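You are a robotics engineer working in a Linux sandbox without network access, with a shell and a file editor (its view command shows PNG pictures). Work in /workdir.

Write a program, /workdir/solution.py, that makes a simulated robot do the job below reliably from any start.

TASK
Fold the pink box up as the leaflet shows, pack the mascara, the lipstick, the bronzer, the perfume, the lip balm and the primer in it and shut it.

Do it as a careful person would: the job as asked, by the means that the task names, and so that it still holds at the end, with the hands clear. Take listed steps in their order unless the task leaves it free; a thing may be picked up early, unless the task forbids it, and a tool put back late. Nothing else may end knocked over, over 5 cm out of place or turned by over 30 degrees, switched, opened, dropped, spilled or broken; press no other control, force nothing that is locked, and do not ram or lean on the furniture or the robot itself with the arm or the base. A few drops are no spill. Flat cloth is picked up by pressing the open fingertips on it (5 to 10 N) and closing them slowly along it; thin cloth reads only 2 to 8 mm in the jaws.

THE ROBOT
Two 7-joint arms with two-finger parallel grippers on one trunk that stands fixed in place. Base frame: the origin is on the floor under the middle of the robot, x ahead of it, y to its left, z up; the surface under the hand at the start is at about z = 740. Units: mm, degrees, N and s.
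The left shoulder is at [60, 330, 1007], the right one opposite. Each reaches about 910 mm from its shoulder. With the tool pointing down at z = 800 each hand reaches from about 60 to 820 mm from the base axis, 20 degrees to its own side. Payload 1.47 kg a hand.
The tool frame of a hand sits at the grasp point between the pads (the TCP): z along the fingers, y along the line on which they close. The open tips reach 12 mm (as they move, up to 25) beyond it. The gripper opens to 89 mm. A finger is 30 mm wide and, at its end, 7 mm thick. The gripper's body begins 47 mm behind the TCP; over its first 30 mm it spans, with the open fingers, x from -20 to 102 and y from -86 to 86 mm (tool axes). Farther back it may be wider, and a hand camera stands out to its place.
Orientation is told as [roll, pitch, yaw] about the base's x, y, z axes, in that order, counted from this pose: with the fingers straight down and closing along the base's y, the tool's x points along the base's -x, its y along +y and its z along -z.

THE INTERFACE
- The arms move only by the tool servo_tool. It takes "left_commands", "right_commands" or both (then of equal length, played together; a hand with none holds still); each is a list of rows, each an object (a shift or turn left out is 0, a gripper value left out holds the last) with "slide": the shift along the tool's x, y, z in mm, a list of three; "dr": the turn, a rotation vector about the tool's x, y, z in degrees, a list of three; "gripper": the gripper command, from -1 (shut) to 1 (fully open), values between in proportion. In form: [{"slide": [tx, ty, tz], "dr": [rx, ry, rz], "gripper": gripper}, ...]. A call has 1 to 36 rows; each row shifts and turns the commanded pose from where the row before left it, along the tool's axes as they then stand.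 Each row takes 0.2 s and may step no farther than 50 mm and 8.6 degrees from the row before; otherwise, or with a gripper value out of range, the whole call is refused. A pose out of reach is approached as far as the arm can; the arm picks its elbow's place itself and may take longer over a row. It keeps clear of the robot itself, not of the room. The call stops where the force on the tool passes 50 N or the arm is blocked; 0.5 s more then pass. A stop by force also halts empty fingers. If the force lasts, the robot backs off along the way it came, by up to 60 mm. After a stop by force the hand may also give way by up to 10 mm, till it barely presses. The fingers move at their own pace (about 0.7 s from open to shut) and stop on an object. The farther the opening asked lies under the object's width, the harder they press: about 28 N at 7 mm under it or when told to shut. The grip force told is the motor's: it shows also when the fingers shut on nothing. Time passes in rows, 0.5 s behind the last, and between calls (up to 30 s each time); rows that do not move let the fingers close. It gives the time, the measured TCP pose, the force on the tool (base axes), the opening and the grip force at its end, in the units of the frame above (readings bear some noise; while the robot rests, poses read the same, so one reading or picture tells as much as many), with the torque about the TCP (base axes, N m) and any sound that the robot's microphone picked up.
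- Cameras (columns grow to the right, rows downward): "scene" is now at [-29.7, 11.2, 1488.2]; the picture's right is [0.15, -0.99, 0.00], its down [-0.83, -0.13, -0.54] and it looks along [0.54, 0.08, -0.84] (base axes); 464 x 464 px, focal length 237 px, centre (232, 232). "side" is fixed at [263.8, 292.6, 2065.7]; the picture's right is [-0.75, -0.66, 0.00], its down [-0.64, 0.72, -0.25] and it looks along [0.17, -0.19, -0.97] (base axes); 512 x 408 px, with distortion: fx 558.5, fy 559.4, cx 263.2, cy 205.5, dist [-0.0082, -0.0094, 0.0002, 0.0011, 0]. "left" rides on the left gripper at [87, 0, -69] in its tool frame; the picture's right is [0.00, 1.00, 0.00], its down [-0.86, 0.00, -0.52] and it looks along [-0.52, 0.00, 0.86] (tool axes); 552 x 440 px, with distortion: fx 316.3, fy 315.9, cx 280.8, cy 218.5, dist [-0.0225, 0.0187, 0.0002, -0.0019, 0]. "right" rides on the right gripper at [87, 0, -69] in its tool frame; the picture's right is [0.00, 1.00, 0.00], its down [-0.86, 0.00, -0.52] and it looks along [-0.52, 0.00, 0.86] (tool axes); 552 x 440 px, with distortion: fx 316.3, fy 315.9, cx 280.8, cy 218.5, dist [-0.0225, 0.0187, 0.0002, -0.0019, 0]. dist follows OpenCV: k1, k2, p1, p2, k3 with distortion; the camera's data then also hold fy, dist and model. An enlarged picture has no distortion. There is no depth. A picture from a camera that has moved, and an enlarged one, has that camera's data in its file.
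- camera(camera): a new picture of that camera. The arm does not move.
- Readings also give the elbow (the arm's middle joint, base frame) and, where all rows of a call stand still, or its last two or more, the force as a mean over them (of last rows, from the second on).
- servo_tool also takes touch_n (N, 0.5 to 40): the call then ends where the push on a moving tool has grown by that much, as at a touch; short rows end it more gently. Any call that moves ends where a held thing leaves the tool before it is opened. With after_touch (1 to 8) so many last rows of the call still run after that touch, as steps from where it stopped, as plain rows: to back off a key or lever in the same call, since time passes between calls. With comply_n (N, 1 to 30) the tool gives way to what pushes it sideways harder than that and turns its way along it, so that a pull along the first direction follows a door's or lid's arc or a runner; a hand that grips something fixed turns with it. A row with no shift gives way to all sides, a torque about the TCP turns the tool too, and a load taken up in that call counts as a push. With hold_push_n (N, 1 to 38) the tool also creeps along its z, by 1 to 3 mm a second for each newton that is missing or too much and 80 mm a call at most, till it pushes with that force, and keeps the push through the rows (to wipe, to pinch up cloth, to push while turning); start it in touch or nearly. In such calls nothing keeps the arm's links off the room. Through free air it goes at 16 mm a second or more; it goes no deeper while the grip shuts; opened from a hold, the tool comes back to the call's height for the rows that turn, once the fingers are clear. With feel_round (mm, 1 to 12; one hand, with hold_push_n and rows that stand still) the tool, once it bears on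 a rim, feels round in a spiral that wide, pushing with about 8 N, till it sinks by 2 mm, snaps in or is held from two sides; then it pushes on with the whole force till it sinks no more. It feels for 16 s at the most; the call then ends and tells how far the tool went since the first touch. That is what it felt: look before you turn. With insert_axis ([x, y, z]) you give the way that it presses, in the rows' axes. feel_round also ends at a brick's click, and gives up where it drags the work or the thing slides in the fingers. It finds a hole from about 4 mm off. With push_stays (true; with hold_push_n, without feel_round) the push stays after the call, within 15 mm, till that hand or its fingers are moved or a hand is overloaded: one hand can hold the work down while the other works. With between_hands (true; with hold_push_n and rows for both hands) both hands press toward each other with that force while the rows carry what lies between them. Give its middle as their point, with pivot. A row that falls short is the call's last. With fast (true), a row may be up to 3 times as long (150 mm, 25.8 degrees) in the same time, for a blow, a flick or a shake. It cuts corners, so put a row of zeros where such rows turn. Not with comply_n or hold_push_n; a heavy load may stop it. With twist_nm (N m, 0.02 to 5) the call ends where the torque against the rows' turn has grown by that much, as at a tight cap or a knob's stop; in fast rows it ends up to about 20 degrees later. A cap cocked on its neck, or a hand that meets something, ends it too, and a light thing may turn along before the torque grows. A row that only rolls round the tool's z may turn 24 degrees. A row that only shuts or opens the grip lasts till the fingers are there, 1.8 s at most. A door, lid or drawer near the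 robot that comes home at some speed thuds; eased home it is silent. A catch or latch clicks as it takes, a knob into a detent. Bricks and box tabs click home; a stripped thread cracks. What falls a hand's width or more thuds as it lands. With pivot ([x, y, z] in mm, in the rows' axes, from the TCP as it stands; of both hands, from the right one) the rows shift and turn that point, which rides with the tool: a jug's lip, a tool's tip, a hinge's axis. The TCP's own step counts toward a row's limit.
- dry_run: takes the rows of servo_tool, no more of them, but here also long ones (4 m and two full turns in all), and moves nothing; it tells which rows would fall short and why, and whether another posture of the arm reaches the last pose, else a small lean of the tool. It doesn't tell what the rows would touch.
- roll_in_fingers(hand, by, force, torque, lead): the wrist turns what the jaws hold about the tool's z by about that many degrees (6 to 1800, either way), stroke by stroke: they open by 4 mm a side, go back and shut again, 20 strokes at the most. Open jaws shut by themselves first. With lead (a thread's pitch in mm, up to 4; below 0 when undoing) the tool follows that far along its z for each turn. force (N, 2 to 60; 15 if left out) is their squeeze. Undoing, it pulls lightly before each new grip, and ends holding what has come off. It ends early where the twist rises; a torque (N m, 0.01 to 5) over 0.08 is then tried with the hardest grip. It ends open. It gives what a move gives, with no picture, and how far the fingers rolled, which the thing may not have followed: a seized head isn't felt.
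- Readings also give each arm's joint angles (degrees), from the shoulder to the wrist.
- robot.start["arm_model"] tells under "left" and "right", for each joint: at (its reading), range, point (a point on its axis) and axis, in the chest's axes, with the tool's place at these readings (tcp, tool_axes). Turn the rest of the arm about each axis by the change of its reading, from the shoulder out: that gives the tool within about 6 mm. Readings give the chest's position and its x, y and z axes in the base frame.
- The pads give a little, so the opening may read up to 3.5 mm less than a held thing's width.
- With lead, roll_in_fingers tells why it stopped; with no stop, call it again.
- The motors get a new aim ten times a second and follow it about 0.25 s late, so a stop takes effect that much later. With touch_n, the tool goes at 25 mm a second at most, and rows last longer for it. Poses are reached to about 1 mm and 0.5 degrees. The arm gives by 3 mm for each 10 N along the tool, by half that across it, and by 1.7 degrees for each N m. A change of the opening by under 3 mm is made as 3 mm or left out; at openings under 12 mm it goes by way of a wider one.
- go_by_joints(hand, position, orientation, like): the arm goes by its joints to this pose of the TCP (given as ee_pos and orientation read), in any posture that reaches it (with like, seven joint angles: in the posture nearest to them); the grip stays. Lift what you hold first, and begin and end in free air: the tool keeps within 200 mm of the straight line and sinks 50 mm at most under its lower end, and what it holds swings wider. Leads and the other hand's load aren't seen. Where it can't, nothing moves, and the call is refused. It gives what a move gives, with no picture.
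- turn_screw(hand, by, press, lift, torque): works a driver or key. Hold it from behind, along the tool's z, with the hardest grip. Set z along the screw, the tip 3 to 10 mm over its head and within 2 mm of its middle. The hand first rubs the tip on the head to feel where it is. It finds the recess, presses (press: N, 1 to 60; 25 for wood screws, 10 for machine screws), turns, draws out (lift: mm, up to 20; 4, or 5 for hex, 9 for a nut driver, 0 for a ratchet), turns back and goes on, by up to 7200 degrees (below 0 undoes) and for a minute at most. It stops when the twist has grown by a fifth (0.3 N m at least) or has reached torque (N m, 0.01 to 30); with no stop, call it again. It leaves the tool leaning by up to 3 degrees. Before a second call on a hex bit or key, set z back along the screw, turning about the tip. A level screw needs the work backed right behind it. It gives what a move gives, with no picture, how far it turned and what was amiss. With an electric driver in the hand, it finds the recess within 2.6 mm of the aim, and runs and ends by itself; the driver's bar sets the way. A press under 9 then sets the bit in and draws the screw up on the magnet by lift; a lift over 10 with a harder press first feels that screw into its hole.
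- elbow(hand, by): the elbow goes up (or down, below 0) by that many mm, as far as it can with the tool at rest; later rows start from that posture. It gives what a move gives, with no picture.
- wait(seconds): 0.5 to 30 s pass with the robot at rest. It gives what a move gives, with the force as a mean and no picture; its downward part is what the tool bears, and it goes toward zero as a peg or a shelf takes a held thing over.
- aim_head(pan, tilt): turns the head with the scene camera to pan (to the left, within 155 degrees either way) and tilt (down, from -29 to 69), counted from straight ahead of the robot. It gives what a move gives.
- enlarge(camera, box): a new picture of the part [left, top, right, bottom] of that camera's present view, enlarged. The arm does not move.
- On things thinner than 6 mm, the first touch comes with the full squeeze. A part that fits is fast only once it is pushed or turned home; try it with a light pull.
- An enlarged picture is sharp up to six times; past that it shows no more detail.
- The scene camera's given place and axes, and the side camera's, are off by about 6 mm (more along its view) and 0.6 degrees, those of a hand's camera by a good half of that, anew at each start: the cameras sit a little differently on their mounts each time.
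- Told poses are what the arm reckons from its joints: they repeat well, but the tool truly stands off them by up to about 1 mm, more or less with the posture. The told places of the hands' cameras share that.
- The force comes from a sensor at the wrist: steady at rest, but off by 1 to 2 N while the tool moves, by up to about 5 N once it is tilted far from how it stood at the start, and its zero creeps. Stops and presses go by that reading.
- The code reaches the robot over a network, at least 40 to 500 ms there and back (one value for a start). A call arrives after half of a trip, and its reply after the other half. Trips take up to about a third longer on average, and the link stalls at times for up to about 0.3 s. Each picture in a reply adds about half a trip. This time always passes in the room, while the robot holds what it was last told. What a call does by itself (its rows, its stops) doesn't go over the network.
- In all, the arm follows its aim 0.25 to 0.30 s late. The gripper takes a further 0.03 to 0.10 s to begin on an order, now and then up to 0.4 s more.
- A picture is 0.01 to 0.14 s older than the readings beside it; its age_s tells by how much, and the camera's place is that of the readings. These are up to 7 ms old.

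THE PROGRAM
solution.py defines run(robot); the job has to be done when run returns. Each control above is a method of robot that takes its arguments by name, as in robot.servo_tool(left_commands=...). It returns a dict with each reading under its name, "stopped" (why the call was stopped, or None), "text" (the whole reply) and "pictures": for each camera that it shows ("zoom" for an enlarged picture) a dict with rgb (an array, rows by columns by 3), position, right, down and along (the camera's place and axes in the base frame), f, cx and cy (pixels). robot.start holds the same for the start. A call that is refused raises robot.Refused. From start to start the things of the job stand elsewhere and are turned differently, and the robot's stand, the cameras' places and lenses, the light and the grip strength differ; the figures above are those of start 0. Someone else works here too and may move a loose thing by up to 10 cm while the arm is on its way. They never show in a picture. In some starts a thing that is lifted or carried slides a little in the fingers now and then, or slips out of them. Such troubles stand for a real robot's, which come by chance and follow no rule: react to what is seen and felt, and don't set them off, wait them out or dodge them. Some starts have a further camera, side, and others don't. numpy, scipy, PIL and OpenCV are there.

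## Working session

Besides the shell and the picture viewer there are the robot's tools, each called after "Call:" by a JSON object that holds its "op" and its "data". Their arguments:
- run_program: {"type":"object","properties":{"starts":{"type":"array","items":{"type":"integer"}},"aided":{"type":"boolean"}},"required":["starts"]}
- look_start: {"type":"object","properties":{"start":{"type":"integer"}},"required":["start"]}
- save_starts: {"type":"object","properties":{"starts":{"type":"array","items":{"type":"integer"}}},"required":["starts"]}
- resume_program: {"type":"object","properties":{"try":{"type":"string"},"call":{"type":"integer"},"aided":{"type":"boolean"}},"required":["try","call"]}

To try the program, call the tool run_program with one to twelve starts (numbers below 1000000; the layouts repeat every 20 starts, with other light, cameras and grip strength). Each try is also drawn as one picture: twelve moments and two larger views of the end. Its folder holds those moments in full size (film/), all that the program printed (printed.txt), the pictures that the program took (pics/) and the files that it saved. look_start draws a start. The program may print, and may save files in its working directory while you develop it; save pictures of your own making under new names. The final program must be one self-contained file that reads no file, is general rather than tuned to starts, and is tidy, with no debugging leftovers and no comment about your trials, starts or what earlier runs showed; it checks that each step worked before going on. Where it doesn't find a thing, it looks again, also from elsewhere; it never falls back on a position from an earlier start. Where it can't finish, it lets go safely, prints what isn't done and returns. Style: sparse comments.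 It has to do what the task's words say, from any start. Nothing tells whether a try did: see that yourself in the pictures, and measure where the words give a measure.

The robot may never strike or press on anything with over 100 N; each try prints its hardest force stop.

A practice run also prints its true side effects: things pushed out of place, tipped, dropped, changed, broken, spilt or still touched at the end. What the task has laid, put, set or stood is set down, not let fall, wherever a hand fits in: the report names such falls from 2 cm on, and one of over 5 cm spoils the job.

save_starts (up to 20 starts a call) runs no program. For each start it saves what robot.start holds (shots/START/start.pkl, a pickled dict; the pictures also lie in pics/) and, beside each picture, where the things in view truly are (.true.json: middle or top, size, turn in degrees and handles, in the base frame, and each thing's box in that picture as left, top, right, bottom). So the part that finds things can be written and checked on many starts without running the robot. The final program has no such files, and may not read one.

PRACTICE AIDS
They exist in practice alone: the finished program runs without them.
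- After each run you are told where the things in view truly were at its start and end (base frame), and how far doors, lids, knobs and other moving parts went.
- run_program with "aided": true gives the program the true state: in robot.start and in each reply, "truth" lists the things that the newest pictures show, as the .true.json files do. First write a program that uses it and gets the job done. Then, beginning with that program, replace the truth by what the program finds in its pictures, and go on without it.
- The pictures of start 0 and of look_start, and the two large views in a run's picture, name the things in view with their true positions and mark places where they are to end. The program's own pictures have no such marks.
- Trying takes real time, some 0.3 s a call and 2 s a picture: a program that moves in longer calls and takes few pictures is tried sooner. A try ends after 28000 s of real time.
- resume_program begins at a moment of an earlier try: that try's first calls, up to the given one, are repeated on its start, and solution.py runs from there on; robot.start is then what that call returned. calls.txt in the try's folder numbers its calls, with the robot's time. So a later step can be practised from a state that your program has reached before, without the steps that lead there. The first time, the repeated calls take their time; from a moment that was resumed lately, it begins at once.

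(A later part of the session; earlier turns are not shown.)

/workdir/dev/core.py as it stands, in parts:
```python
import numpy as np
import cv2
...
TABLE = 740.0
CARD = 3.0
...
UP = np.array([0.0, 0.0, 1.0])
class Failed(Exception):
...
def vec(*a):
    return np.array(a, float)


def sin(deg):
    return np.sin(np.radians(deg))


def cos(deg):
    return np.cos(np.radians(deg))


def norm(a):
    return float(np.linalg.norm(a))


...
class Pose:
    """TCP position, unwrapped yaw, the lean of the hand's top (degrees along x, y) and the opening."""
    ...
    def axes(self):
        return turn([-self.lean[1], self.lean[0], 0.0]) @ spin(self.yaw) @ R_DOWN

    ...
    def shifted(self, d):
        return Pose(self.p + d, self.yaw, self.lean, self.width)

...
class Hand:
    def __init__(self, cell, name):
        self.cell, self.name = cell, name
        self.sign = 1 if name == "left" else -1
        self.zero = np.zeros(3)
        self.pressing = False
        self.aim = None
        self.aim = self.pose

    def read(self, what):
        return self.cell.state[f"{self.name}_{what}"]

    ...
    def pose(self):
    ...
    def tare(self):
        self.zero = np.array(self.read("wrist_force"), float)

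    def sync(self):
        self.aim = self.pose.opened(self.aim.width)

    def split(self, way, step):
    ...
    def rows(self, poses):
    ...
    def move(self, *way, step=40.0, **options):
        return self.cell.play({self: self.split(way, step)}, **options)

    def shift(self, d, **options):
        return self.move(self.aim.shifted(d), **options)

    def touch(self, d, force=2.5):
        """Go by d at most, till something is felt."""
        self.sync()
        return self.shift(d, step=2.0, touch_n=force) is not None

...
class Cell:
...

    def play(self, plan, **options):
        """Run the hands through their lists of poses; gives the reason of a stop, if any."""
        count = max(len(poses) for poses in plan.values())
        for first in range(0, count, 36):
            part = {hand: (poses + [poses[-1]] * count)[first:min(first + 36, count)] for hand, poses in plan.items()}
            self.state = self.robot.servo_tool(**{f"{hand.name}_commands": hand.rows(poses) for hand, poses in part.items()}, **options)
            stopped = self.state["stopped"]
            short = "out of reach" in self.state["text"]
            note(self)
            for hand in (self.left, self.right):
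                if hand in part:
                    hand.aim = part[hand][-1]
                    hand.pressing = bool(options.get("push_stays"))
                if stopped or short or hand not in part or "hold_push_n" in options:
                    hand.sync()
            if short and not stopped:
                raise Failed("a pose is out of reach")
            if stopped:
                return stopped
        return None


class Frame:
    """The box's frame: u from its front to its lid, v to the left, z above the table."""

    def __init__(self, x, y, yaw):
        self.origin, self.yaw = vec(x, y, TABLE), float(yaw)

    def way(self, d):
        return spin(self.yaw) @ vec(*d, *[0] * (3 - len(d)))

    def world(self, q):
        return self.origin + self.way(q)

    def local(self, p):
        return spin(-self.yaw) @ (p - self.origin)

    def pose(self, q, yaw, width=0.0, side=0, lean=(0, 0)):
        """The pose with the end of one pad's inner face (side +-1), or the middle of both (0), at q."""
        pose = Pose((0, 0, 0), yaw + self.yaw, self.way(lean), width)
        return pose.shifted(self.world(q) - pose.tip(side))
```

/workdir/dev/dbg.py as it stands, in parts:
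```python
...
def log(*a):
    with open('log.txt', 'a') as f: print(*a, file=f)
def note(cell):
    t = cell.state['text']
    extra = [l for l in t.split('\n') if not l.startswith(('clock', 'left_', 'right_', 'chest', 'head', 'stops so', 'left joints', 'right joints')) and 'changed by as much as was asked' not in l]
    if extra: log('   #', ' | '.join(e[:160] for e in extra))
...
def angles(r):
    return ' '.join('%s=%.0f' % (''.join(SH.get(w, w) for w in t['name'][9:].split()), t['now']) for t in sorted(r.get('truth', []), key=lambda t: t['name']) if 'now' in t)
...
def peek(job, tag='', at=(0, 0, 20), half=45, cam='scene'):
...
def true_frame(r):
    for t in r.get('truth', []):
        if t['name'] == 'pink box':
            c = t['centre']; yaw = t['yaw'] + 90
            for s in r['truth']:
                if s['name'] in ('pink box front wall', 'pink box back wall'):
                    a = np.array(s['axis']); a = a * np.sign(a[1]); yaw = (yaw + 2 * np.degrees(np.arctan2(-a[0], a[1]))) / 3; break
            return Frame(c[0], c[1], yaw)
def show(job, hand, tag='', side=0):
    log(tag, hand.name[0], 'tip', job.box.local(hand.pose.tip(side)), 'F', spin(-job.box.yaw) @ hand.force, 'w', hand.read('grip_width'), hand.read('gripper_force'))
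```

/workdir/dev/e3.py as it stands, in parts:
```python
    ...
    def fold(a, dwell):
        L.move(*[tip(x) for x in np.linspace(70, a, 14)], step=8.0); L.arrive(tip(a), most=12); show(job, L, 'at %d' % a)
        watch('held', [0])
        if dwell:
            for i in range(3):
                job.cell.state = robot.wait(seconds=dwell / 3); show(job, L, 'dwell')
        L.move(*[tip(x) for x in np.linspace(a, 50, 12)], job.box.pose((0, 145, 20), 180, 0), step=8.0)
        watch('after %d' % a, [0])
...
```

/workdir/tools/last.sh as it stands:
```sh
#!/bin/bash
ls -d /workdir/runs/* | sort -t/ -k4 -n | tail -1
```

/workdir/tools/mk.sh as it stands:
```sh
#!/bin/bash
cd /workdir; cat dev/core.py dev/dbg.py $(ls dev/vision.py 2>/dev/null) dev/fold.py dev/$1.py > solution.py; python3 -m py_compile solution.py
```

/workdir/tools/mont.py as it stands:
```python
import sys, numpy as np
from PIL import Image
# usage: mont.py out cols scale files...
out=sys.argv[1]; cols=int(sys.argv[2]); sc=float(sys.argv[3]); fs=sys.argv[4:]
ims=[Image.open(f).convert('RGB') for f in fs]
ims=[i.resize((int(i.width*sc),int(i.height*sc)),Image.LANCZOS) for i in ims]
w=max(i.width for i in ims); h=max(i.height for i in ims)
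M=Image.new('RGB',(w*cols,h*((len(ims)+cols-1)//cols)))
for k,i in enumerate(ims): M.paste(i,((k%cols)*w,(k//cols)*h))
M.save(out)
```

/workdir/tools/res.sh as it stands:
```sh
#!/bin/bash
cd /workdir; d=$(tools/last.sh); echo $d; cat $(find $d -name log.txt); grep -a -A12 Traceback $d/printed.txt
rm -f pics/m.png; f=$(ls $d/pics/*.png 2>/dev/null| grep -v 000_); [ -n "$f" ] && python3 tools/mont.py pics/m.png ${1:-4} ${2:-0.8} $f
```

View /workdir/pics/top.png

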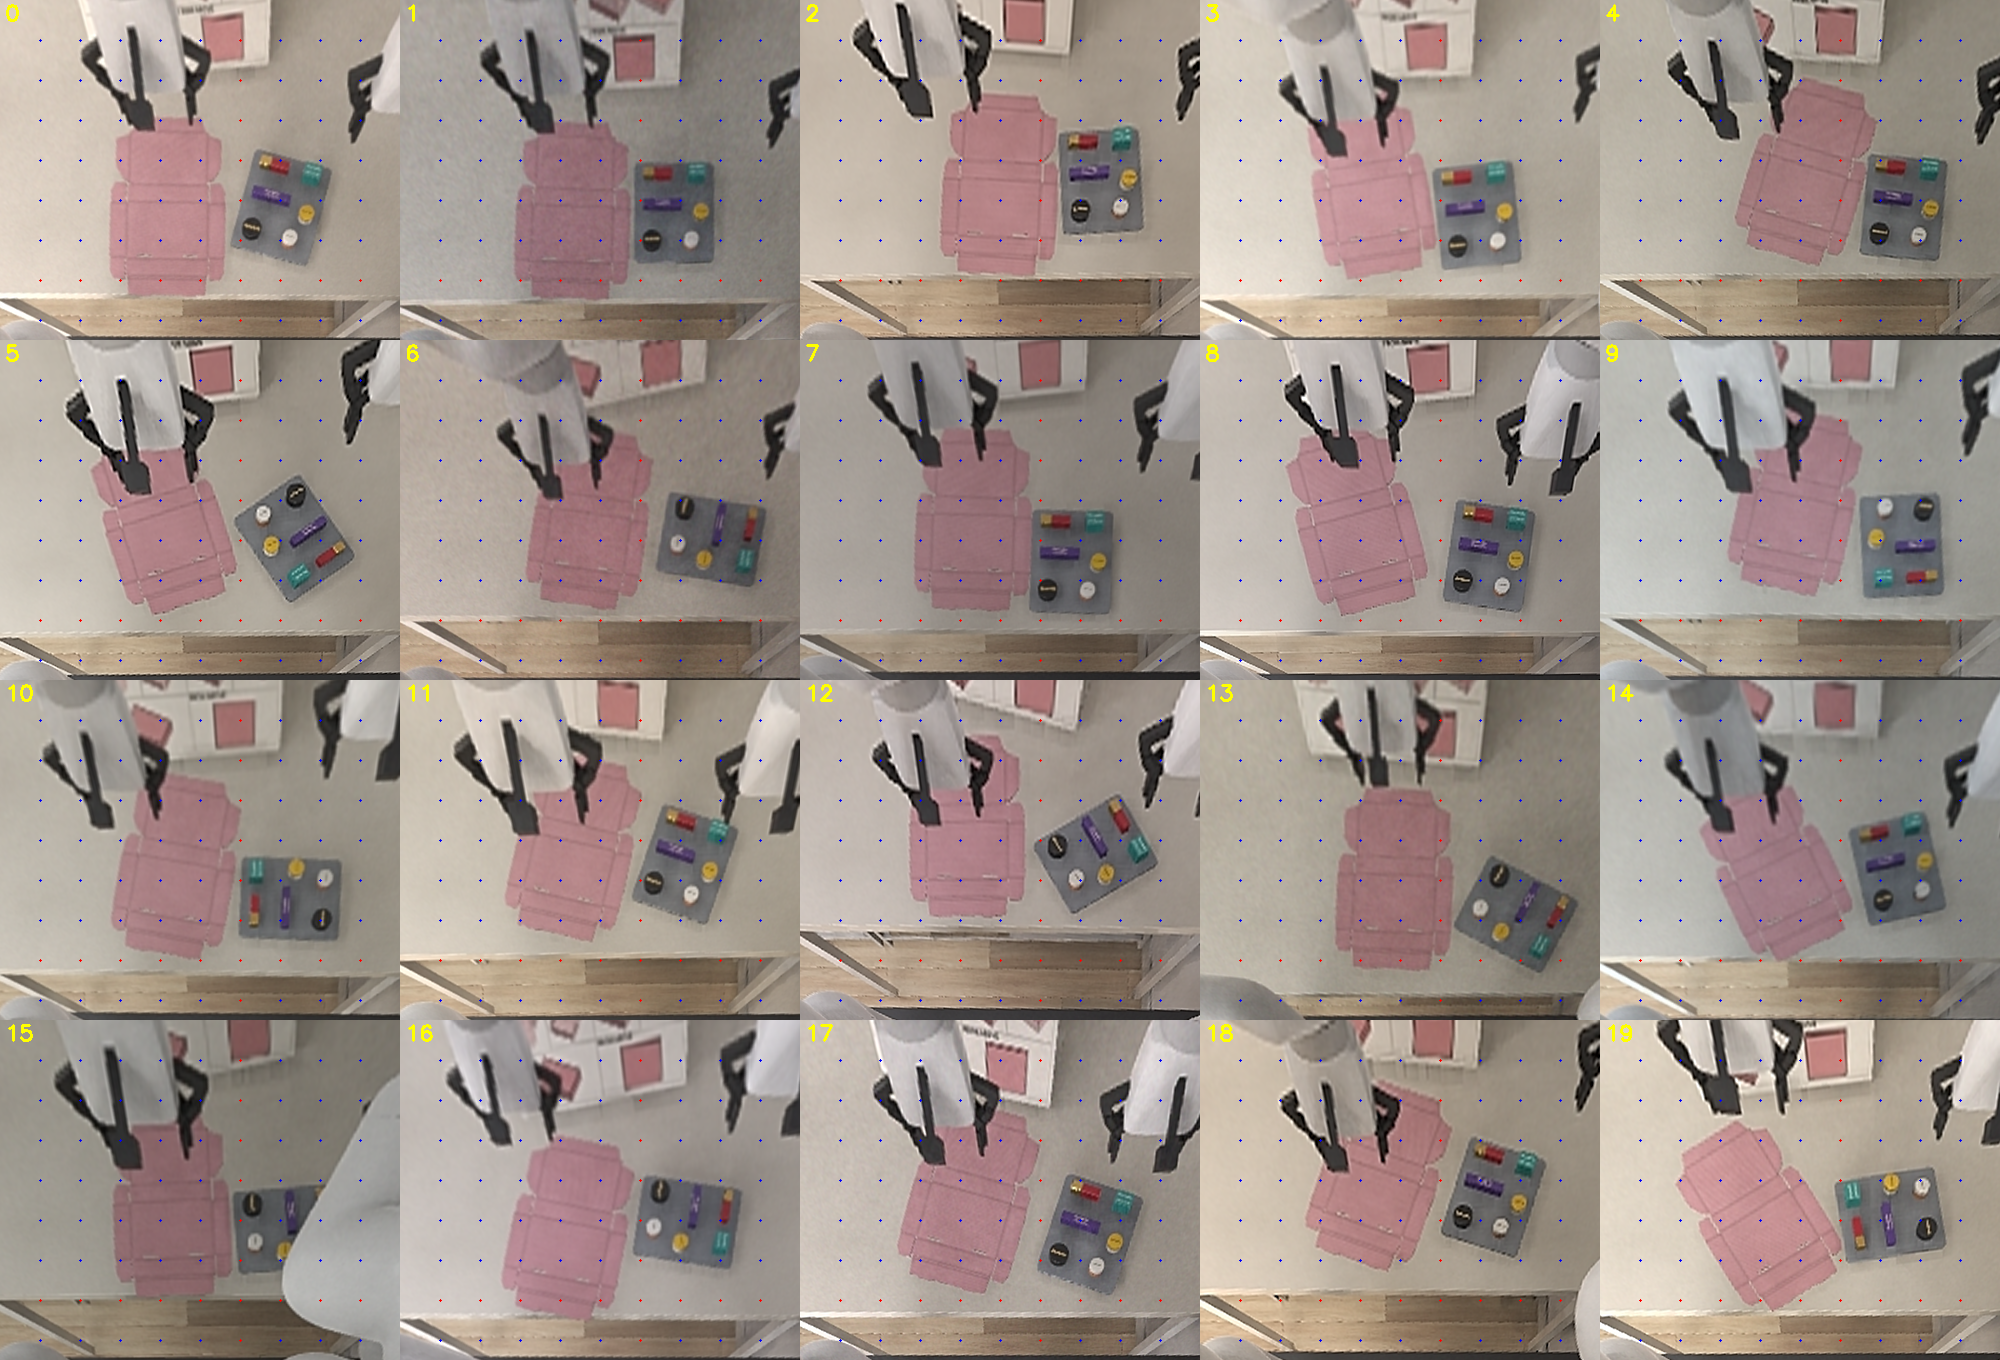

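```bash
cd /workdir && cp dev/fold.py dev/fold_old.txt && cat > dev/fold.py <<'E'

SAFE = 110.0
FACE = 15.5


class Job:
    def __init__(self, robot):
        self.cell = Cell(robot)
        self.left, self.right = self.cell.left, self.cell.right
        self.box = None
        self.holder, self.anchor = None, None

    def travel(self, hand, goal, height=SAFE):
        """Up, across and down to the goal, with the fingertips over the given height on the way."""
        hand.sync()
        def over(pose):
            return pose.shifted(UP * max(0.0, TABLE + height - pose.tip()[2]))
        way = [over(hand.aim)] * 2 if hand.aim.tip()[2] < TABLE + height - 1 else []
        way += [over(goal)] * 3
        if goal.tip()[2] < TABLE + height - 1:
            way.append(goal)
        if hand.move(*way):
            raise Failed(f"the {hand.name} hand met something on its way")
        hand.tare()

    def park(self, hand, height=SAFE):
        self.travel(hand, Pose((400, 420 if hand.sign > 0 else -200, TABLE + 160), hand.aim.yaw, width=hand.aim.width), height)

    def hold(self, hand, u, v, yaw, force=22.0, width=30.0, lean=(0, 0), level=CARD, height=SAFE):
        self.travel(hand, self.box.pose((u, v, level + 7), yaw, width, lean=lean), height)
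        if not hand.touch(-12 * UP):
            raise Failed("there is nothing to hold down")
        self.holder, self.anchor = hand, hand.pose.tip()
        axis = hand.aim.axes.T @ -UP
        self.cell.play({hand: [hand.aim] * 4}, hold_push_n=force, push_stays=True, insert_axis=axis.tolist(), comply_n=2)
        self.follow()
        show(self, hand, 'hold')

    def follow(self):
        """The box slides on the table before it slides under the holding fingers."""
        if self.holder:
            tip = self.holder.pose.tip()
            self.box.origin[:2] += (tip - self.anchor)[:2]
            self.anchor = tip

    def let_go(self):
        hand, self.holder = self.holder, None
        hand.sync()
        hand.shift(12 * UP, step=3.0)

    def slide(self, hand, goal, yaw):
        """Drag the box to the goal frame under two fingertips."""
        self.travel(hand, self.box.pose((0, 0, CARD + 7), yaw, 80))
        if not hand.touch(-12 * UP):
            raise Failed("the box is not there")
        level = hand.pose.tip()[2] - TABLE - 2.5
        hand.move(self.box.pose((0, 0, level), yaw, 80), goal.pose((0, 0, level), yaw, 80), step=8.0)
        show(self, hand, 'slid')
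        hand.shift(12 * UP, step=4.0)
        self.box = goal

    def crease(self, hand, hinge, out, length, yaw, angle, squeeze=12.0):
        """Raise a flat panel by friction on its cut edge, then bend it over to the angle."""
        hinge, out = vec(*hinge, 0), vec(*out, 0)
        def corner(r, z):
            return self.box.pose(hinge + out * (r + FACE) + z * UP, yaw)
        self.follow()
        self.travel(hand, corner(length + 5, 7))
        if not hand.touch(-12 * UP, 2.0):
            raise Failed("the table is not where it should be")
        show(self, hand, 'table')
        inward = -self.box.way(out)
        hand.shift(8 * inward, step=2.0)
        for _ in range(6):
            missing = squeeze + hand.force @ inward
            if missing < 1.0:
                break
            hand.shift(min(4.0, 0.5 * missing) * inward, step=1.5)
        self.follow()
        show(self, hand, 'edge')
        felt = (self.box.local(hand.pose.tip()) - hinge) @ out - FACE - length
        log('felt', felt)
        hinge = hinge + felt * out
        give = hand.aim.p - corner(length, 0).p
        lift = [corner(length * cos(a), length * sin(a)).shifted(give) for a in np.linspace(0, 50, 14)[1:]]
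        hand.move(*lift)
        show(self, hand, 'lifted'); peek(self, 'lifted', hinge)
        def behind(a):
            r = np.interp(a, [50, 90], [length, length - 12])
            z = r * sin(a) + CARD / 2 * (1 - cos(a))
            return corner((z / np.tan(np.radians(a)) if a > 90 else length * cos(a)) + CARD / 2 * sin(a), z).shifted(give * np.interp(a, [50, 90], [1, 0]))
        hand.move(*[behind(a) for a in np.arange(55, angle + 1, 5)], step=8.0)
        show(self, hand, 'over'); peek(self, 'over', hinge)
        hand.move(*[behind(a) for a in np.linspace(angle, 90, 6)[1:]], behind(90).shifted(-25 * inward), step=8.0)
        peek(self, 'free', hinge)

    def fold_ear(self, s, end, angle):
        hand = self.left if s > 0 else self.right
        hinge = vec(end * 68.7, s * 104, 15)
        def finger(a, gap=0.0):
            along, normal = vec(end * cos(a), -s * sin(a), 0), vec(end * sin(a), s * cos(a), 0)
            size = max(15.5 * abs(normal[1]) + 6.5 * abs(normal[0]), 8 * abs(normal[1]) + 13 * abs(normal[0]))
            return self.box.pose(hinge + 30 * along + (CARD / 2 + size + gap) * normal, s * 270)
        self.follow()
        self.travel(hand, finger(0, 14), 75)
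        hand.move(*[finger(a) for a in np.linspace(0, angle, 16)], step=8.0)
        show(self, hand, 'ear')
        peek(self, 'ear', hinge)
        hand.move(*[finger(a) for a in np.linspace(angle, 55, 6)[1:]], step=12.0)
        peek(self, 'ear free', hinge)
E
cat >> dev/dbg.py <<'E'

def retruth(job):
    r = job.cell.robot.camera(camera='scene'); f = true_frame(r)
    if f is None: f = true_frame(job.cell.robot.camera(camera='side'))
    log('FRAME', job.box and (job.box.origin[:2], round(job.box.yaw, 1)), '->', f.origin[:2], round(f.yaw, 1), angles(r))
    job.box = f
    if job.holder: job.anchor = job.holder.pose.tip()
E
cat > dev/e4.py <<'E'

def run(robot):
    job = Job(robot); job.box = Frame(429.8, 180, -0.6)
    L, R = job.left, job.right
    job.slide(L, Frame(360, 220, 0), 180)
    job.travel(L, job.box.pose((0, 190, 130), 270, 0))
    job.hold(R, 0, -70, -270); retruth(job)
    job.crease(L, (0, 101), (0, 1), 43.0, 270, 150)
    job.let_go(); job.park(R)
    job.hold(L, 0, 70, 270); retruth(job)
    job.crease(R, (0, -101), (0, -1), 43.0, -270, 150)
E
tools/mk.sh e4
```

```text
(no output)
```

Call:
{"op": "run_program", "data": {"starts": [0], "aided": true}}

```text
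start 0: the program ran to its end; ended at 76 s after 39 calls; force stops 0; side effects: sample box is still touched; picture: runs/017_start0/film.png
truly, at the start (base frame, mm): pink box middle [430.0, 180.0, 741.0], turned -91.0 degrees; mascara middle [505.0, -78.0, 757.0], turned -105.0 degrees; pink box inside top [431.0, 180.0, 743.0], turned -91.0 degrees; lipstick middle [582.0, -86.0, 758.0], turned -105.0 degrees; bronzer middle [425.0, -30.0, 757.0], turned -105.0 degrees; perfume middle [558.0, -177.0, 761.0], turned -105.0 degrees; lip balm middle [460.0, -163.0, 758.0], turned -105.0 degrees; primer middle [398.0, -122.0, 760.0], turned -105.0 degrees; pink box right side middle [428.0, 57.0, 741.0], turned to 0.0 degrees (shut 90.0, open 0.0); pink box back wall middle [523.0, 179.0, 741.0], turned to -0.0 degrees (shut 90.0, open 0.0); pink box right back ear middle [521.0, 56.0, 741.0], turned to 0.0 degrees (shut 90.0, open 0.0); pink box front wall middle [336.0, 181.0, 741.0], turned to -0.0 degrees (shut 90.0, open 0.0); pink box right front ear middle [333.0, 58.0, 741.0], turned to 0.0 degrees (shut 90.0, open 0.0); pink box wall top middle [311.0, 181.0, 741.0], turned to -0.0 degrees (shut 90.0, open 0.0); small work board middle [486.0, -104.0, 744.0], turned -105.0 degrees; pink box inner wall middle [287.0, 181.0, 741.0], turned to -0.0 degrees (shut 90.0, open 0.0)
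truly, at the end (base frame, mm): pink box middle [376.0, 208.0, 741.0], turned -92.0 degrees; mascara middle [505.0, -78.0, 757.0], turned -105.0 degrees; pink box inside top [378.0, 208.0, 743.0], turned -92.0 degrees; lipstick middle [582.0, -86.0, 758.0], turned -105.0 degrees; bronzer middle [425.0, -30.0, 757.0], turned -105.0 degrees; perfume middle [558.0, -177.0, 761.0], turned -105.0 degrees; lip balm middle [460.0, -163.0, 758.0], turned -105.0 degrees; primer middle [398.0, -122.0, 760.0], turned -105.0 degrees; pink box left side middle [379.0, 316.0, 762.0], turned to 72.9 degrees (shut 90.0, open 0.0); pink box right side middle [373.0, 100.0, 762.0], turned to 72.8 degrees (shut 90.0, open 0.0); pink box left back ear middle [472.0, 315.0, 761.0], turned to -6.0 degrees (shut 90.0, open 0.0); pink box left front ear middle [284.0, 321.0, 761.0], turned to -6.0 degrees (shut 90.0, open 0.0); pink box right back ear middle [465.0, 95.0, 761.0], turned to -6.0 degrees (shut 90.0, open 0.0); pink box right front ear middle [277.0, 100.0, 761.0], turned to -6.0 degrees (shut 90.0, open 0.0); pink box back wall middle [469.0, 205.0, 741.0], turned to 0.0 degrees (shut 90.0, open 0.0); pink box front wall middle [283.0, 211.0, 742.0], turned to 0.0 degrees (shut 90.0, open 0.0)
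truly, parts that move: pink box right side turns from 90 (shut) to 0 (open) degrees: 0 at the start, 0 to 143.2 on the way, 72.8 at the end; pink box back wall turns from 90 (shut) to 0 (open) degrees: -0 at the start, -0 to -0 on the way, 0 at the end; pink box right back ear turns from 90 (shut) to 0 (open) degrees: 0 at the start, -17.3 to 0 on the way, -6 at the end; pink box front wall turns from 90 (shut) to 0 (open) degrees: -0 at the start, -0 to -0 on the way, 0 at the end; pink box right front ear turns from 90 (shut) to 0 (open) degrees: 0 at the start, -17.3 to 0 on the way, -6 at the end; pink box wall top turns from 90 (shut) to 0 (open) degrees: -0 at the start, -0 to -0 on the way, -0 at the end; pink box inner wall turns from 90 (shut) to 0 (open) degrees: -0 at the start, -0 to -0 on the way, -0 at the end; pink box left side turns from 90 (shut) to 0 (open) degrees: 0 at the start, 0 to 143.3 on the way, 72.9 at the end
```

```bash
cd /workdir && tools/res.sh 4 0.8
```

```text
/workdir/runs/017_start0
slid l tip [-68.6  37.8   3.1] F [ 1.5 -1.6  5.8] w 80.9 1.3
hold r tip [ -0.5 -69.8   2.6] F [-2.5 -5.3 20.8] w 31.2 2.9
FRAME (array([361.5, 221.4]), 0.0) -> [375. 208.] -1.8 bwall=0 fwall=0 innerwall=-0 Lside=0 Rbear=0 Rfear=0 Rside=0 walltop=-0
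table l tip [  0.6 164.3  -0.3] F [0.3 0.3 0. ] w 0.0 20.0
edge l tip [  0.6 159.8  -0.3] F [-0.2 13.1  0.9] w 0.0 22.2
felt 0.26739043752377256
lifted l tip [  0.6 142.7  34.7] F [-2.   9.7  6.5] w 0.0 21.9
SEE lifted t=38 bwall=0 fwall=0 Lbear=0 Lfear=0 Lside=54 Rfear=0 Rside=0 walltop=-0 [([375.0, 208.0, 741.0], -92.0, 0)]
over l tip [-1.1 91.8 21.3] F [-2.4 15.3  8.5] w 0.0 21.6
SEE over t=43 bwall=0 fwall=0 Lbear=-18 Lfear=-18 Lside=143 Rfear=0 Rside=0 walltop=-0 [([376.0, 208.0, 741.0], -92.0, 0)]
SEE free t=45 bwall=0 fwall=0 Lbear=-6 Lfear=-6 Lside=73 Rfear=0 Rside=0 walltop=-0 [([376.0, 208.0, 741.0], -92.0, 0)]
   # stopped in row 4 (right hand): the held thing left the tool; the commanded pose is now the measured one
hold l tip [ 0.1 70.6  2.2] F [-3.5  0.8 19.5] w 31.2 3.5
FRAME (array([375.4, 207.7]), -1.8) -> [375. 206.] -2.2 bwall=0 fwall=0 innerwall=-0 Lbear=-6 Lfear=-6 Llidwing=0 Lside=73 walltop=-0
table r tip [  -0.6 -165.3   -0.1] F [-0.1 -0.1  0.4] w 0.0 22.9
edge r tip [   0.  -158.9    0.3] F [ -1.4 -12.7   5.9] w 0.0 21.9
felt -0.602309987176028
lifted r tip [   0.8 -142.8   33.4] F [ -1.5 -12.    7.3] w 0.0 21.9
SEE lifted t=69 bwall=0 fwall=0 Lbear=-6 Lfear=-6 Lside=73 Rbear=0 Rfear=0 Rside=51 [([376.0, 208.0, 741.0], -92.0, 0)]
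over r tip [  1.  -90.6  21. ] F [ -3.5 -14.5   9.9] w 0.0 22.0
SEE over t=74 bwall=0 fwall=0 Lbear=-6 Lfear=-6 Lside=73 Rbear=-17 Rfear=-17 Rside=143 [([376.0, 208.0, 741.0], -92.0, 0)]
SEE free t=76 bwall=0 fwall=0 Lbear=-6 Lfear=-6 Lside=73 Rbear=-6 Rfear=-6 Rside=73 [([376.0, 208.0, 741.0], -92.0, 0)]
```

```bash
cd /workdir && python3 - <<'E'
s=open('dev/core.py').read()
old=s[s.index('    def play(self, plan'):s.index('class Frame:')]
new='''    def play(self, plan, carrying=False, **options):
        """Run the hands through their lists of poses; gives the reason of a stop, if any."""
        count, first = max(len(poses) for poses in plan.values()), 0
        while first < count:
            last = min(first + 36, count)
            part = {hand: (poses + [poses[-1]] * count)[first:last] for hand, poses in plan.items()}
            self.state = self.robot.servo_tool(**{f"{hand.name}_commands": hand.rows(poses) for hand, poses in part.items()}, **options)
            stopped, text = self.state["stopped"], self.state["text"]
            short = "out of reach" in text
            note(self)
            for hand in (self.left, self.right):
                if hand in part:
                    hand.aim = part[hand][-1]
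                if stopped or short or hand not in part or "hold_push_n" in options:
                    hand.sync()
            if short and not stopped:
                raise Failed("a pose is out of reach")
            if stopped and (carrying or "held thing" not in stopped):
                return stopped
            if stopped:
                row = re.search(r"in row (\\d+)", text)
                done = first + (int(row.group(1)) - 1 if row else last - first - 1)
                plan = {hand: hand.split(poses[min(done, len(poses) - 1):][:1], 10.0) + poses[done + 1:] for hand, poses in plan.items()}
                count, last = max(len(poses) for poses in plan.values()), 0
            first = last
        return None


'''
s=s.replace(old,new).replace('import numpy as np','import re\n\nimport numpy as np').replace("        self.pressing = False\n","")
open('dev/core.py','w').write(s)
E
cat >> dev/dbg.py <<'E'

def resume(robot, frame, holder=None, lw=0, rw=0):
    job = Job(robot); job.box = frame
    job.left.aim.width, job.right.aim.width = lw, rw
    log('RESUME yaws', job.left.aim.yaw, job.right.aim.yaw)
    if holder:
        job.holder = getattr(job, holder); job.anchor = job.holder.pose.tip()
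    return job
E
cat > dev/e5.py <<'E'

def run(robot):
    job = resume(robot, Frame(376, 208, -2), 'left', 30, 0)
    L, R = job.left, job.right
    job.fold_ear(-1, -1, 140); job.fold_ear(-1, 1, 140)
    job.let_go(); job.park(L)
    job.hold(R, 0, -70, -270); retruth(job)
    job.fold_ear(1, 1, 140); job.fold_ear(1, -1, 140)
    job.park(L); peek(job, 'end', (0, 0, 20), 60, 'side')
E
tools/mk.sh e5
```

```text
(no output)
```

Call:
{"op": "resume_program", "data": {"try": "017_start0", "call": 39, "aided": true}}

```text
start 0: the program crashed; ended at 116 s after 24 calls; force stops 1, the hardest at 53 N; side effects: sample box is still touched; sample box left front ear is still touched; picture: runs/018_start0/film.png
truly, at the start (base frame, mm): pink box middle [430.0, 180.0, 741.0], turned -91.0 degrees; mascara middle [505.0, -78.0, 757.0], turned -105.0 degrees; pink box inside top [431.0, 180.0, 743.0], turned -91.0 degrees; lipstick middle [582.0, -86.0, 758.0], turned -105.0 degrees; bronzer middle [425.0, -30.0, 757.0], turned -105.0 degrees; perfume middle [558.0, -177.0, 761.0], turned -105.0 degrees; lip balm middle [460.0, -163.0, 758.0], turned -105.0 degrees; primer middle [398.0, -122.0, 760.0], turned -105.0 degrees; pink box right side middle [428.0, 57.0, 741.0], turned to 0.0 degrees (shut 90.0, open 0.0); pink box back wall middle [523.0, 179.0, 741.0], turned to -0.0 degrees (shut 90.0, open 0.0); pink box right back ear middle [521.0, 56.0, 741.0], turned to 0.0 degrees (shut 90.0, open 0.0); pink box front wall middle [336.0, 181.0, 741.0], turned to -0.0 degrees (shut 90.0, open 0.0); pink box right front ear middle [333.0, 58.0, 741.0], turned to 0.0 degrees (shut 90.0, open 0.0); pink box wall top middle [311.0,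 181.0, 741.0], turned to -0.0 degrees (shut 90.0, open 0.0); small work board middle [486.0, -104.0, 744.0], turned -105.0 degrees; pink box inner wall middle [287.0, 181.0, 741.0], turned to -0.0 degrees (shut 90.0, open 0.0)
truly, at the end (base frame, mm): pink box middle [376.0, 209.0, 741.0], turned -92.0 degrees; mascara middle [505.0, -78.0, 757.0], turned -105.0 degrees; pink box inside top [378.0, 209.0, 743.0], turned -92.0 degrees; lipstick middle [582.0, -86.0, 758.0], turned -105.0 degrees; bronzer middle [425.0, -30.0, 757.0], turned -105.0 degrees; perfume middle [558.0, -177.0, 761.0], turned -105.0 degrees; lip balm middle [460.0, -163.0, 758.0], turned -105.0 degrees; primer middle [398.0, -122.0, 760.0], turned -105.0 degrees; pink box right side middle [373.0, 100.0, 762.0], turned to 69.5 degrees (shut 90.0, open 0.0); pink box left front ear middle [284.0, 324.0, 760.0], turned to -4.3 degrees (shut 90.0, open 0.0); pink box right back ear middle [451.0, 119.0, 769.0], turned to 68.3 degrees (shut 90.0, open 0.0); pink box right front ear middle [296.0, 126.0, 770.0], turned to 68.0 degrees (shut 90.0, open 0.0); pink box left side middle [380.0, 319.0, 761.0], turned to 65.9 degrees (shut 90.0, open 0.0); pink box back wall middle [470.0, 206.0, 741.0], turned to -0.0 degrees (shut 90.0, open 0.0); pink box front wall middle [283.0, 212.0, 742.0], turned to 0.1 degrees (shut 90.0, open 0.0); pink box wall top middle [258.0, 213.0, 742.0], turned to -0.0 degrees (shut 90.0, open 0.0)
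truly, parts that move: pink box right side turns from 90 (shut) to 0 (open) degrees: 0 at the start, 0 to 143.2 on the way, 69.5 at the end; pink box back wall turns from 90 (shut) to 0 (open) degrees: -0 at the start, -0 to -0 on the way, -0 at the end; pink box right back ear turns from 90 (shut) to 0 (open) degrees: 0 at the start, -17.3 to 134.5 on the way, 68.3 at the end; pink box front wall turns from 90 (shut) to 0 (open) degrees: -0 at the start, -0 to 0.1 on the way, 0.1 at the end; pink box right front ear turns from 90 (shut) to 0 (open) degrees: 0 at the start, -17.3 to 134.9 on the way, 68 at the end; pink box wall top turns from 90 (shut) to 0 (open) degrees: -0 at the start, -0 to -0 on the way, -0 at the end; pink box inner wall turns from 90 (shut) to 0 (open) degrees: -0 at the start, -0 to -0 on the way, -0 at the end; pink box left side turns from 90 (shut) to 0 (open) degrees: 0 at the start, 0 to 143.3 on the way, 65.9 at the end
Traceback (most recent call last):
  File "solution.py", line 368, in run
    job.fold_ear(1, 1, 140); job.fold_ear(1, -1, 140)
                             ~~~~~~~~~~~~^^^^^^^^^^^^
  File "solution.py", line 355, in fold_ear
    self.travel(hand, finger(0, 14), 75)
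    ~~~~~~~~~~~^^^^^^^^^^^^^^^^^^^^^^^^^
  File "solution.py", line 273, in travel
    raise Failed(f"the {hand.name} hand met something on its way")
<run_path>.Failed: the left hand met something on its way
```

```bash
cd /workdir && tools/res.sh 4 0.9
```

```text
/workdir/runs/018_start0
RESUME yaws 268.30017453314673 -272.59999999999997
ear r tip [-57.3 -71.3  15.1] F [-1.  -0.1  0.3] w 0.0 22.6
SEE ear t=83 fwall=0 innerwall=-0 Lbear=-6 Lfear=-6 Lside=73 Rfear=135 Rside=74 walltop=-0 [([376.0, 208.0, 741.0], -92.0, 0)]
SEE ear free t=85 fwall=0 innerwall=-0 Lbear=-6 Lfear=-6 Lside=73 Rfear=68 Rside=70 walltop=-0 [([376.0, 208.0, 741.0], -92.0, 0)]
ear r tip [ 57.1 -70.6  15.1] F [0.6 0.3 0.6] w 0.0 22.9
SEE ear t=92 bwall=0 fwall=0 Lbear=-6 Lfear=-6 Lside=73 Rbear=134 Rfear=68 Rside=72 [([376.0, 207.0, 741.0], -92.0, 0)]
SEE ear free t=94 bwall=0 fwall=0 Lbear=-6 Lfear=-6 Lside=73 Rbear=68 Rlidwing=0 Rside=70 [([376.0, 207.0, 741.0], -92.0, 0)]
   # stopped in row 4 (left hand): the held thing left the tool; the commanded pose is now the measured one
hold r tip [ -0.3 -69.9   2.8] F [-2.  -2.4 19.2] w 30.7 2.1
FRAME (array([378.4, 210. ]), -2.0) -> [376. 209.] -1.8 bwall=0 fwall=0 innerwall=-0 Lside=73 Rbear=68 Rfear=68 Rside=70 walltop=-0
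ear l tip [57.7 70.8 15.4] F [ 0.9 -0.2  0.4] w 0.0 22.9
SEE ear t=111 bwall=0 fwall=0 Lbear=131 Llidwing=0 Lside=74 Rbear=68 Rfear=68 Rside=70 [([376.0, 209.0, 741.0], -92.0, 0)]
SEE ear free t=113 bwall=0 fwall=0 Lbear=66 Llidwing=0 Lside=70 Rbear=68 Rfear=68 Rside=70 [([376.0, 209.0, 741.0], -92.0, 0)]
   # stopped in row 13 (left hand): the force on the tool passed its limit at 53 N (the readings are from after the stop); the commanded pose is now the measured one
Traceback (most recent call last):
  File "solution.py", line 368, in run
    job.fold_ear(1, 1, 140); job.fold_ear(1, -1, 140)
                             ~~~~~~~~~~~~^^^^^^^^^^^^
  File "solution.py", line 355, in fold_ear
    self.travel(hand, finger(0, 14), 75)
    ~~~~~~~~~~~^^^^^^^^^^^^^^^^^^^^^^^^^
  File "solution.py", line 273, in travel
    raise Failed(f"the {hand.name} hand met something on its way")
```

```bash
cd /workdir && python3 - <<'E'
s=open('dev/fold.py').read()
s=s.replace('''        way += [over(goal)] * 3
        if goal.tip()[2] < TABLE + height - 1:
            way.append(goal)
        if hand.move(*way):
            raise Failed(f"the {hand.name} hand met something on its way")
        hand.tare()
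''','''        way.append(over(goal))
        guard = goal.shifted(UP * max(0.0, TABLE + min(height, 65) - goal.tip()[2]))
        if hand.move(*way, way[-1], guard, guard):
            raise Failed(f"the {hand.name} hand met something on its way")
        hand.tare()
        if norm(guard.p - goal.p) > 0.5 and hand.move(goal, step=5.0, touch_n=5):
            raise Failed(f"the {hand.name} hand came down on something")
''')
s=s.replace("finger(0, 14), 75","finger(0, 24), 75")
s+='''
    def roll_front(self, hand, v, squeeze=8.0):
        yaw = hand.sign * 270
        side = hand.sign
        def finger(u, z, width=45.0):
            """The inner bottom corner of the finger nearer to the box."""
            return self.box.pose((u, v, z), yaw, width, side)
        self.follow()
        self.travel(hand, finger(-161 - 6.5 - 7, 7))
        hand.touch(-9 * UP, 2.0)
        show(self, hand, 'table', side)
        inward = self.box.way((1, 0))
        hand.shift(9 * inward, step=2.0)
        for _ in range(6):
            missing = squeeze + hand.force @ inward
            if missing < 1.0:
                break
            hand.shift(min(4.0, 0.5 * missing) * inward, step=1.5)
        self.follow()
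        show(self, hand, 'edge', side)
        give = hand.aim.p - finger(-161 - 6.5, 0).p
        def lift(a):
            r = np.interp(a, [50, 90], [89, 80])
            return finger(-72 - 6.5 - 1.5 * sin(a) - 89 * cos(a), r * sin(a) + 1.5 * (1 - cos(a))).shifted(give * np.interp(a, [50, 90], [1, 0]))
        def roll(b):
            r = np.interp(b, [0, 60], [37, 28])
            u = -72 + 3.5 * min(1, b / 60) + r * sin(b) - 1.5 * cos(b) - 6.5 * np.interp(b, [80, 100], [1, 0])
            return finger(u, 44.5 + r * cos(b) + 1.5 * sin(b), np.interp(b, [100, 120], [45, min(45, u + 74.5)]))
        def stage(tag, way):
            hand.move(*way, step=8.0); show(self, hand, tag, side); peek(self, tag, cam='left'); peek(self, tag, (-70, 0, 30), 35)
        stage('lift 50', [lift(a) for a in np.linspace(0, 50, 20)[1:]])
        stage('lift 90', [lift(a) for a in np.linspace(50, 90, 10)[1:]])
        stage('roll 45', [roll(b) for b in np.arange(0, 46, 7.5)])
        stage('roll 90', [roll(b) for b in np.arange(45, 91, 7.5)[1:]])
        stage('roll 135', [roll(b) for b in np.arange(90, 136, 7.5)[1:]])
        stage('roll 165', [roll(b) for b in np.arange(135, 166, 7.5)[1:]])
        stage('pinch', [self.box.pose((-68.5, v, 15), yaw, 6)] * 4)
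        stage('open', [self.box.pose((-68.5, v, 15), yaw, 40)] * 4)
'''
open('dev/fold.py','w').write(s)
E
cat runs/018_start0/calls.txt | tail -8
cat > dev/e6.py <<'E'

def run(robot):
    job = resume(robot, Frame(376, 209, -1.8), 'right', 0, 30)
    L, R = job.left, job.right
    job.fold_ear(1, -1, 140)
    job.park(L); job.let_go()
    job.hold(R, 25, -70, -270); retruth(job)
    job.roll_front(L, 20)
E
tools/mk.sh e6
```

```text
56 104.8 s servo_tool
57 104.9 s camera
58 107.1 s servo_tool
59 111.1 s servo_tool
60 111.2 s enlarge
61 112.8 s servo_tool
62 112.8 s enlarge
63 116.2 s servo_tool
```

Call:
{"op": "resume_program", "data": {"try": "018_start0", "call": 62, "aided": true}}

```text
start 0: the program crashed; ended at 143 s after 17 calls; force stops 0; side effects: sample box is still touched; picture: runs/019_start0/film.png
truly, at the start (base frame, mm): pink box middle [430.0, 180.0, 741.0], turned -91.0 degrees; mascara middle [505.0, -78.0, 757.0], turned -105.0 degrees; pink box inside top [431.0, 180.0, 743.0], turned -91.0 degrees; lipstick middle [582.0, -86.0, 758.0], turned -105.0 degrees; bronzer middle [425.0, -30.0, 757.0], turned -105.0 degrees; perfume middle [558.0, -177.0, 761.0], turned -105.0 degrees; lip balm middle [460.0, -163.0, 758.0], turned -105.0 degrees; primer middle [398.0, -122.0, 760.0], turned -105.0 degrees; pink box right side middle [428.0, 57.0, 741.0], turned to 0.0 degrees (shut 90.0, open 0.0); pink box back wall middle [523.0, 179.0, 741.0], turned to -0.0 degrees (shut 90.0, open 0.0); pink box right back ear middle [521.0, 56.0, 741.0], turned to 0.0 degrees (shut 90.0, open 0.0); pink box front wall middle [336.0, 181.0, 741.0], turned to -0.0 degrees (shut 90.0, open 0.0); pink box right front ear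 middle [333.0, 58.0, 741.0], turned to 0.0 degrees (shut 90.0, open 0.0); pink box wall top middle [311.0, 181.0, 741.0], turned to -0.0 degrees (shut 90.0, open 0.0); small work board middle [486.0, -104.0, 744.0], turned -105.0 degrees; pink box inner wall middle [287.0, 181.0, 741.0], turned to -0.0 degrees (shut 90.0, open 0.0)
truly, at the end (base frame, mm): pink box middle [377.0, 211.0, 741.0], turned -92.0 degrees; mascara middle [505.0, -78.0, 757.0], turned -105.0 degrees; pink box inside top [378.0, 211.0, 743.0], turned -92.0 degrees; lipstick middle [582.0, -86.0, 758.0], turned -105.0 degrees; bronzer middle [425.0, -30.0, 757.0], turned -105.0 degrees; perfume middle [558.0, -177.0, 761.0], turned -105.0 degrees; lip balm middle [460.0, -163.0, 758.0], turned -105.0 degrees; primer middle [398.0, -122.0, 760.0], turned -105.0 degrees; pink box right side middle [374.0, 102.0, 762.0], turned to 69.5 degrees (shut 90.0, open 0.0); pink box right back ear middle [451.0, 121.0, 769.0], turned to 68.3 degrees (shut 90.0, open 0.0); pink box inner wall middle [234.0, 215.0, 742.0], turned to -0.0 degrees (shut 90.0, open 0.0); pink box back wall middle [470.0, 209.0, 741.0], turned to 0.0 degrees (shut 90.0, open 0.0); pink box right front ear middle [296.0, 128.0, 770.0], turned to 68.0 degrees (shut 90.0, open 0.0); pink box wall top middle [259.0, 214.0, 742.0], turned to -0.0 degrees (shut 90.0, open 0.0); pink box front wall middle [283.0, 214.0, 742.0], turned to 0.0 degrees (shut 90.0, open 0.0); pink box left front ear middle [301.0, 299.0, 770.0], turned to 67.8 degrees (shut 90.0, open 0.0)
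truly, parts that move: pink box right side turns from 90 (shut) to 0 (open) degrees: 0 at the start, 0 to 74.1 on the way, 69.5 at the end; pink box back wall turns from 90 (shut) to 0 (open) degrees: -0 at the start, -0 to -0 on the way, 0 at the end; pink box right back ear turns from 90 (shut) to 0 (open) degrees: 0 at the start, -6 to 134.5 on the way, 68.3 at the end; pink box front wall turns from 90 (shut) to 0 (open) degrees: -0 at the start, -0 to -0 on the way, 0 at the end; pink box right front ear turns from 90 (shut) to 0 (open) degrees: 0 at the start, -6 to 134.9 on the way, 68 at the end; pink box wall top turns from 90 (shut) to 0 (open) degrees: -0 at the start, -0 to -0 on the way, -0 at the end; pink box inner wall turns from 90 (shut) to 0 (open) degrees: -0 at the start, -0 to -0 on the way, -0 at the end; pink box left side turns from 90 (shut) to 0 (open) degrees: 72.9 at the start, 69.4 to 74 on the way, 69.4 at the end
Traceback (most recent call last):
  File "solution.py", line 407, in run
    job.roll_front(L, 20)
    ~~~~~~~~~~~~~~^^^^^^^
  File "solution.py", line 370, in roll_front
    self.travel(hand, finger(-161 - 6.5 - 7, 7))
    ~~~~~~~~~~~^^^^^^^^^^^^^^^^^^^^^^^^^^^^^^^^^
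  File "solution.py", line 274, in travel
    if norm(guard.p - goal.p) > 0.5 and hand.move(goal, step=5.0, touch_n=5):
                                        ~~~~~~~~~^^^^^^^^^^^^^^^^^^^^^^^^^^^
  File "solution.py", line 126, in move
    return self.cell.play({self: self.split(way, step)}, **options)
           ~~~~~~~~~~~~~~^^^^^^^^^^^^^^^^^^^^^^^^^^^^^^^^^^^^^^^^^^
  File "solution.py", line 166, in play
    raise Failed("a pose is out of reach")
<run_path>.Failed: a pose is out of reach
```

```bash
cd /workdir && tools/res.sh 4 0.9
```

```text
/workdir/runs/019_start0
RESUME yaws 268.2 -271.9
ear l tip [-56.6  70.7  15.5] F [-0.9 -0.2  0.3] w 0.0 23.3
SEE ear t=123 bwall=0 fwall=0 Lfear=135 Lside=73 Rbear=68 Rfear=68 Rside=70 walltop=-0 [([376.0, 210.0, 741.0], -92.0, 0)]
SEE ear free t=124 fwall=0 innerwall=-0 Lfear=68 Lside=69 Rbear=68 Rfear=68 Rside=70 walltop=-0 [([376.0, 210.0, 741.0], -92.0, 0)]
   # stopped in row 3 (right hand): the held thing left the tool; the commanded pose is now the measured one
hold r tip [ 25.4 -69.6   2.9] F [-2.  -4.8 21.4] w 31.2 2.5
FRAME (array([377.4, 210.5]), -1.8) -> [377. 211.] -1.8 bwall=0 fwall=0 Lbear=66 Rbear=68 Rfear=68 Rlidwing=0 Rside=70 walltop=-0
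   # left hand out of reach, approached as far as the arm can: row 3 (row 3: joint 2, 4, 7 at its end (1 is at the shoulder); short by 6.0 mm and 0.0 degrees)
Traceback (most recent call last):
  File "solution.py", line 407, in run
    job.roll_front(L, 20)
    ~~~~~~~~~~~~~~^^^^^^^
  File "solution.py", line 370, in roll_front
    self.travel(hand, finger(-161 - 6.5 - 7, 7))
    ~~~~~~~~~~~^^^^^^^^^^^^^^^^^^^^^^^^^^^^^^^^^
  File "solution.py", line 274, in travel
    if norm(guard.p - goal.p) > 0.5 and hand.move(goal, step=5.0, touch_n=5):
```

```bash
cd /workdir && tail -18 runs/019_start0/calls.txt; python3 - <<'E'
s=open('dev/fold.py').read()
s=s.replace('''        yaw = hand.sign * 270
        side = hand.sign
''','''        yaw, side = -90, 1
''').replace("peek(self, tag, cam='left')","peek(self, tag, cam=hand.name)")
open('dev/fold.py','w').write(s)
E
cat > dev/e6.py <<'E'

def run(robot):
    job = resume(robot, Frame(376, 210, -1.8), 'right', 0, 30)
    L, R = job.left, job.right
    job.park(L); job.let_go(); job.park(R)
    job.hold(L, 45, 70, 270); retruth(job)
    job.travel(R, job.box.pose((-150, -200, 130), -90, 45))
    job.roll_front(R, -20)
E
tools/mk.sh e6
```

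```text
62 112.8 s enlarge
63 115.9 s servo_tool
64 118.5 s servo_tool
65 122.7 s servo_tool
66 122.7 s camera
67 122.8 s enlarge
68 124.4 s servo_tool
69 124.5 s enlarge
70 127.5 s servo_tool
71 128.8 s servo_tool
72 129.8 s servo_tool
73 132.2 s servo_tool
74 135.0 s servo_tool
75 136.6 s servo_tool
76 138.1 s servo_tool
77 138.1 s camera
78 141.9 s servo_tool
79 143.1 s servo_tool
```

Call:
{"op": "resume_program", "data": {"try": "019_start0", "call": 69, "aided": true}}

```text
start 0: the program ran to its end; ended at 182 s after 45 calls; force stops 0; side effects: sample box is still touched; picture: runs/020_start0/film.png
truly, at the start (base frame, mm): pink box middle [430.0, 180.0, 741.0], turned -91.0 degrees; mascara middle [505.0, -78.0, 757.0], turned -105.0 degrees; pink box inside top [431.0, 180.0, 743.0], turned -91.0 degrees; lipstick middle [582.0, -86.0, 758.0], turned -105.0 degrees; bronzer middle [425.0, -30.0, 757.0], turned -105.0 degrees; perfume middle [558.0, -177.0, 761.0], turned -105.0 degrees; lip balm middle [460.0, -163.0, 758.0], turned -105.0 degrees; primer middle [398.0, -122.0, 760.0], turned -105.0 degrees; pink box right side middle [428.0, 57.0, 741.0], turned to 0.0 degrees (shut 90.0, open 0.0); pink box back wall middle [523.0, 179.0, 741.0], turned to -0.0 degrees (shut 90.0, open 0.0); pink box right back ear middle [521.0, 56.0, 741.0], turned to 0.0 degrees (shut 90.0, open 0.0); pink box front wall middle [336.0, 181.0, 741.0], turned to -0.0 degrees (shut 90.0, open 0.0); pink box right front ear middle [333.0, 58.0, 741.0], turned to 0.0 degrees (shut 90.0, open 0.0); pink box wall top middle [311.0, 181.0, 741.0], turned to -0.0 degrees (shut 90.0, open 0.0); small work board middle [486.0, -104.0, 744.0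], turned -105.0 degrees; pink box inner wall middle [287.0, 181.0, 741.0], turned to -0.0 degrees (shut 90.0, open 0.0)
truly, at the end (base frame, mm): pink box middle [377.0, 209.0, 741.0], turned -92.0 degrees; mascara middle [505.0, -78.0, 757.0], turned -105.0 degrees; pink box inside top [378.0, 209.0, 743.0], turned -92.0 degrees; lipstick middle [582.0, -86.0, 758.0], turned -105.0 degrees; bronzer middle [425.0, -30.0, 757.0], turned -105.0 degrees; perfume middle [558.0, -177.0, 761.0], turned -105.0 degrees; lip balm middle [460.0, -163.0, 758.0], turned -105.0 degrees; primer middle [398.0, -122.0, 760.0], turned -105.0 degrees; pink box left back ear middle [457.0, 295.0, 769.0], turned to 66.4 degrees (shut 90.0, open 0.0); pink box front wall middle [283.0, 212.0, 742.0], turned to -0.0 degrees (shut 90.0, open 0.0); pink box left side middle [380.0, 318.0, 762.0], turned to 69.4 degrees (shut 90.0, open 0.0); pink box right front ear middle [296.0, 126.0, 770.0], turned to 68.0 degrees (shut 90.0, open 0.0); pink box wall top middle [259.0, 213.0, 742.0], turned to -0.0 degrees (shut 90.0, open 0.0); pink box back wall middle [470.0, 206.0, 741.0], turned to 0.0 degrees (shut 90.0, open 0.0); pink box inner wall middle [234.0, 213.0, 742.0], turned to -0.0 degrees (shut 90.0, open 0.0); pink box left front ear middle [301.0, 297.0, 770.0], turned to 67.9 degrees (shut 90.0, open 0.0)
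truly, parts that move: pink box right side turns from 90 (shut) to 0 (open) degrees: 0 at the start, 0 to 69.5 on the way, 69.5 at the end; pink box back wall turns from 90 (shut) to 0 (open) degrees: -0 at the start, -0 to -0 on the way, 0 at the end; pink box right back ear turns from 90 (shut) to 0 (open) degrees: 0 at the start, 0 to 68.3 on the way, 68.3 at the end; pink box front wall turns from 90 (shut) to 0 (open) degrees: -0 at the start, -0 to -0 on the way, -0 at the end; pink box right front ear turns from 90 (shut) to 0 (open) degrees: 0 at the start, 0 to 68 on the way, 68 at the end; pink box wall top turns from 90 (shut) to 0 (open) degrees: -0 at the start, -0 to -0 on the way, -0 at the end; pink box inner wall turns from 90 (shut) to 0 (open) degrees: -0 at the start, -0 to -0 on the way, -0 at the end; pink box left back ear turns from 90 (shut) to 0 (open) degrees: 66.4 at the start, 66.4 to 66.4 on the way, 66.4 at the end
```

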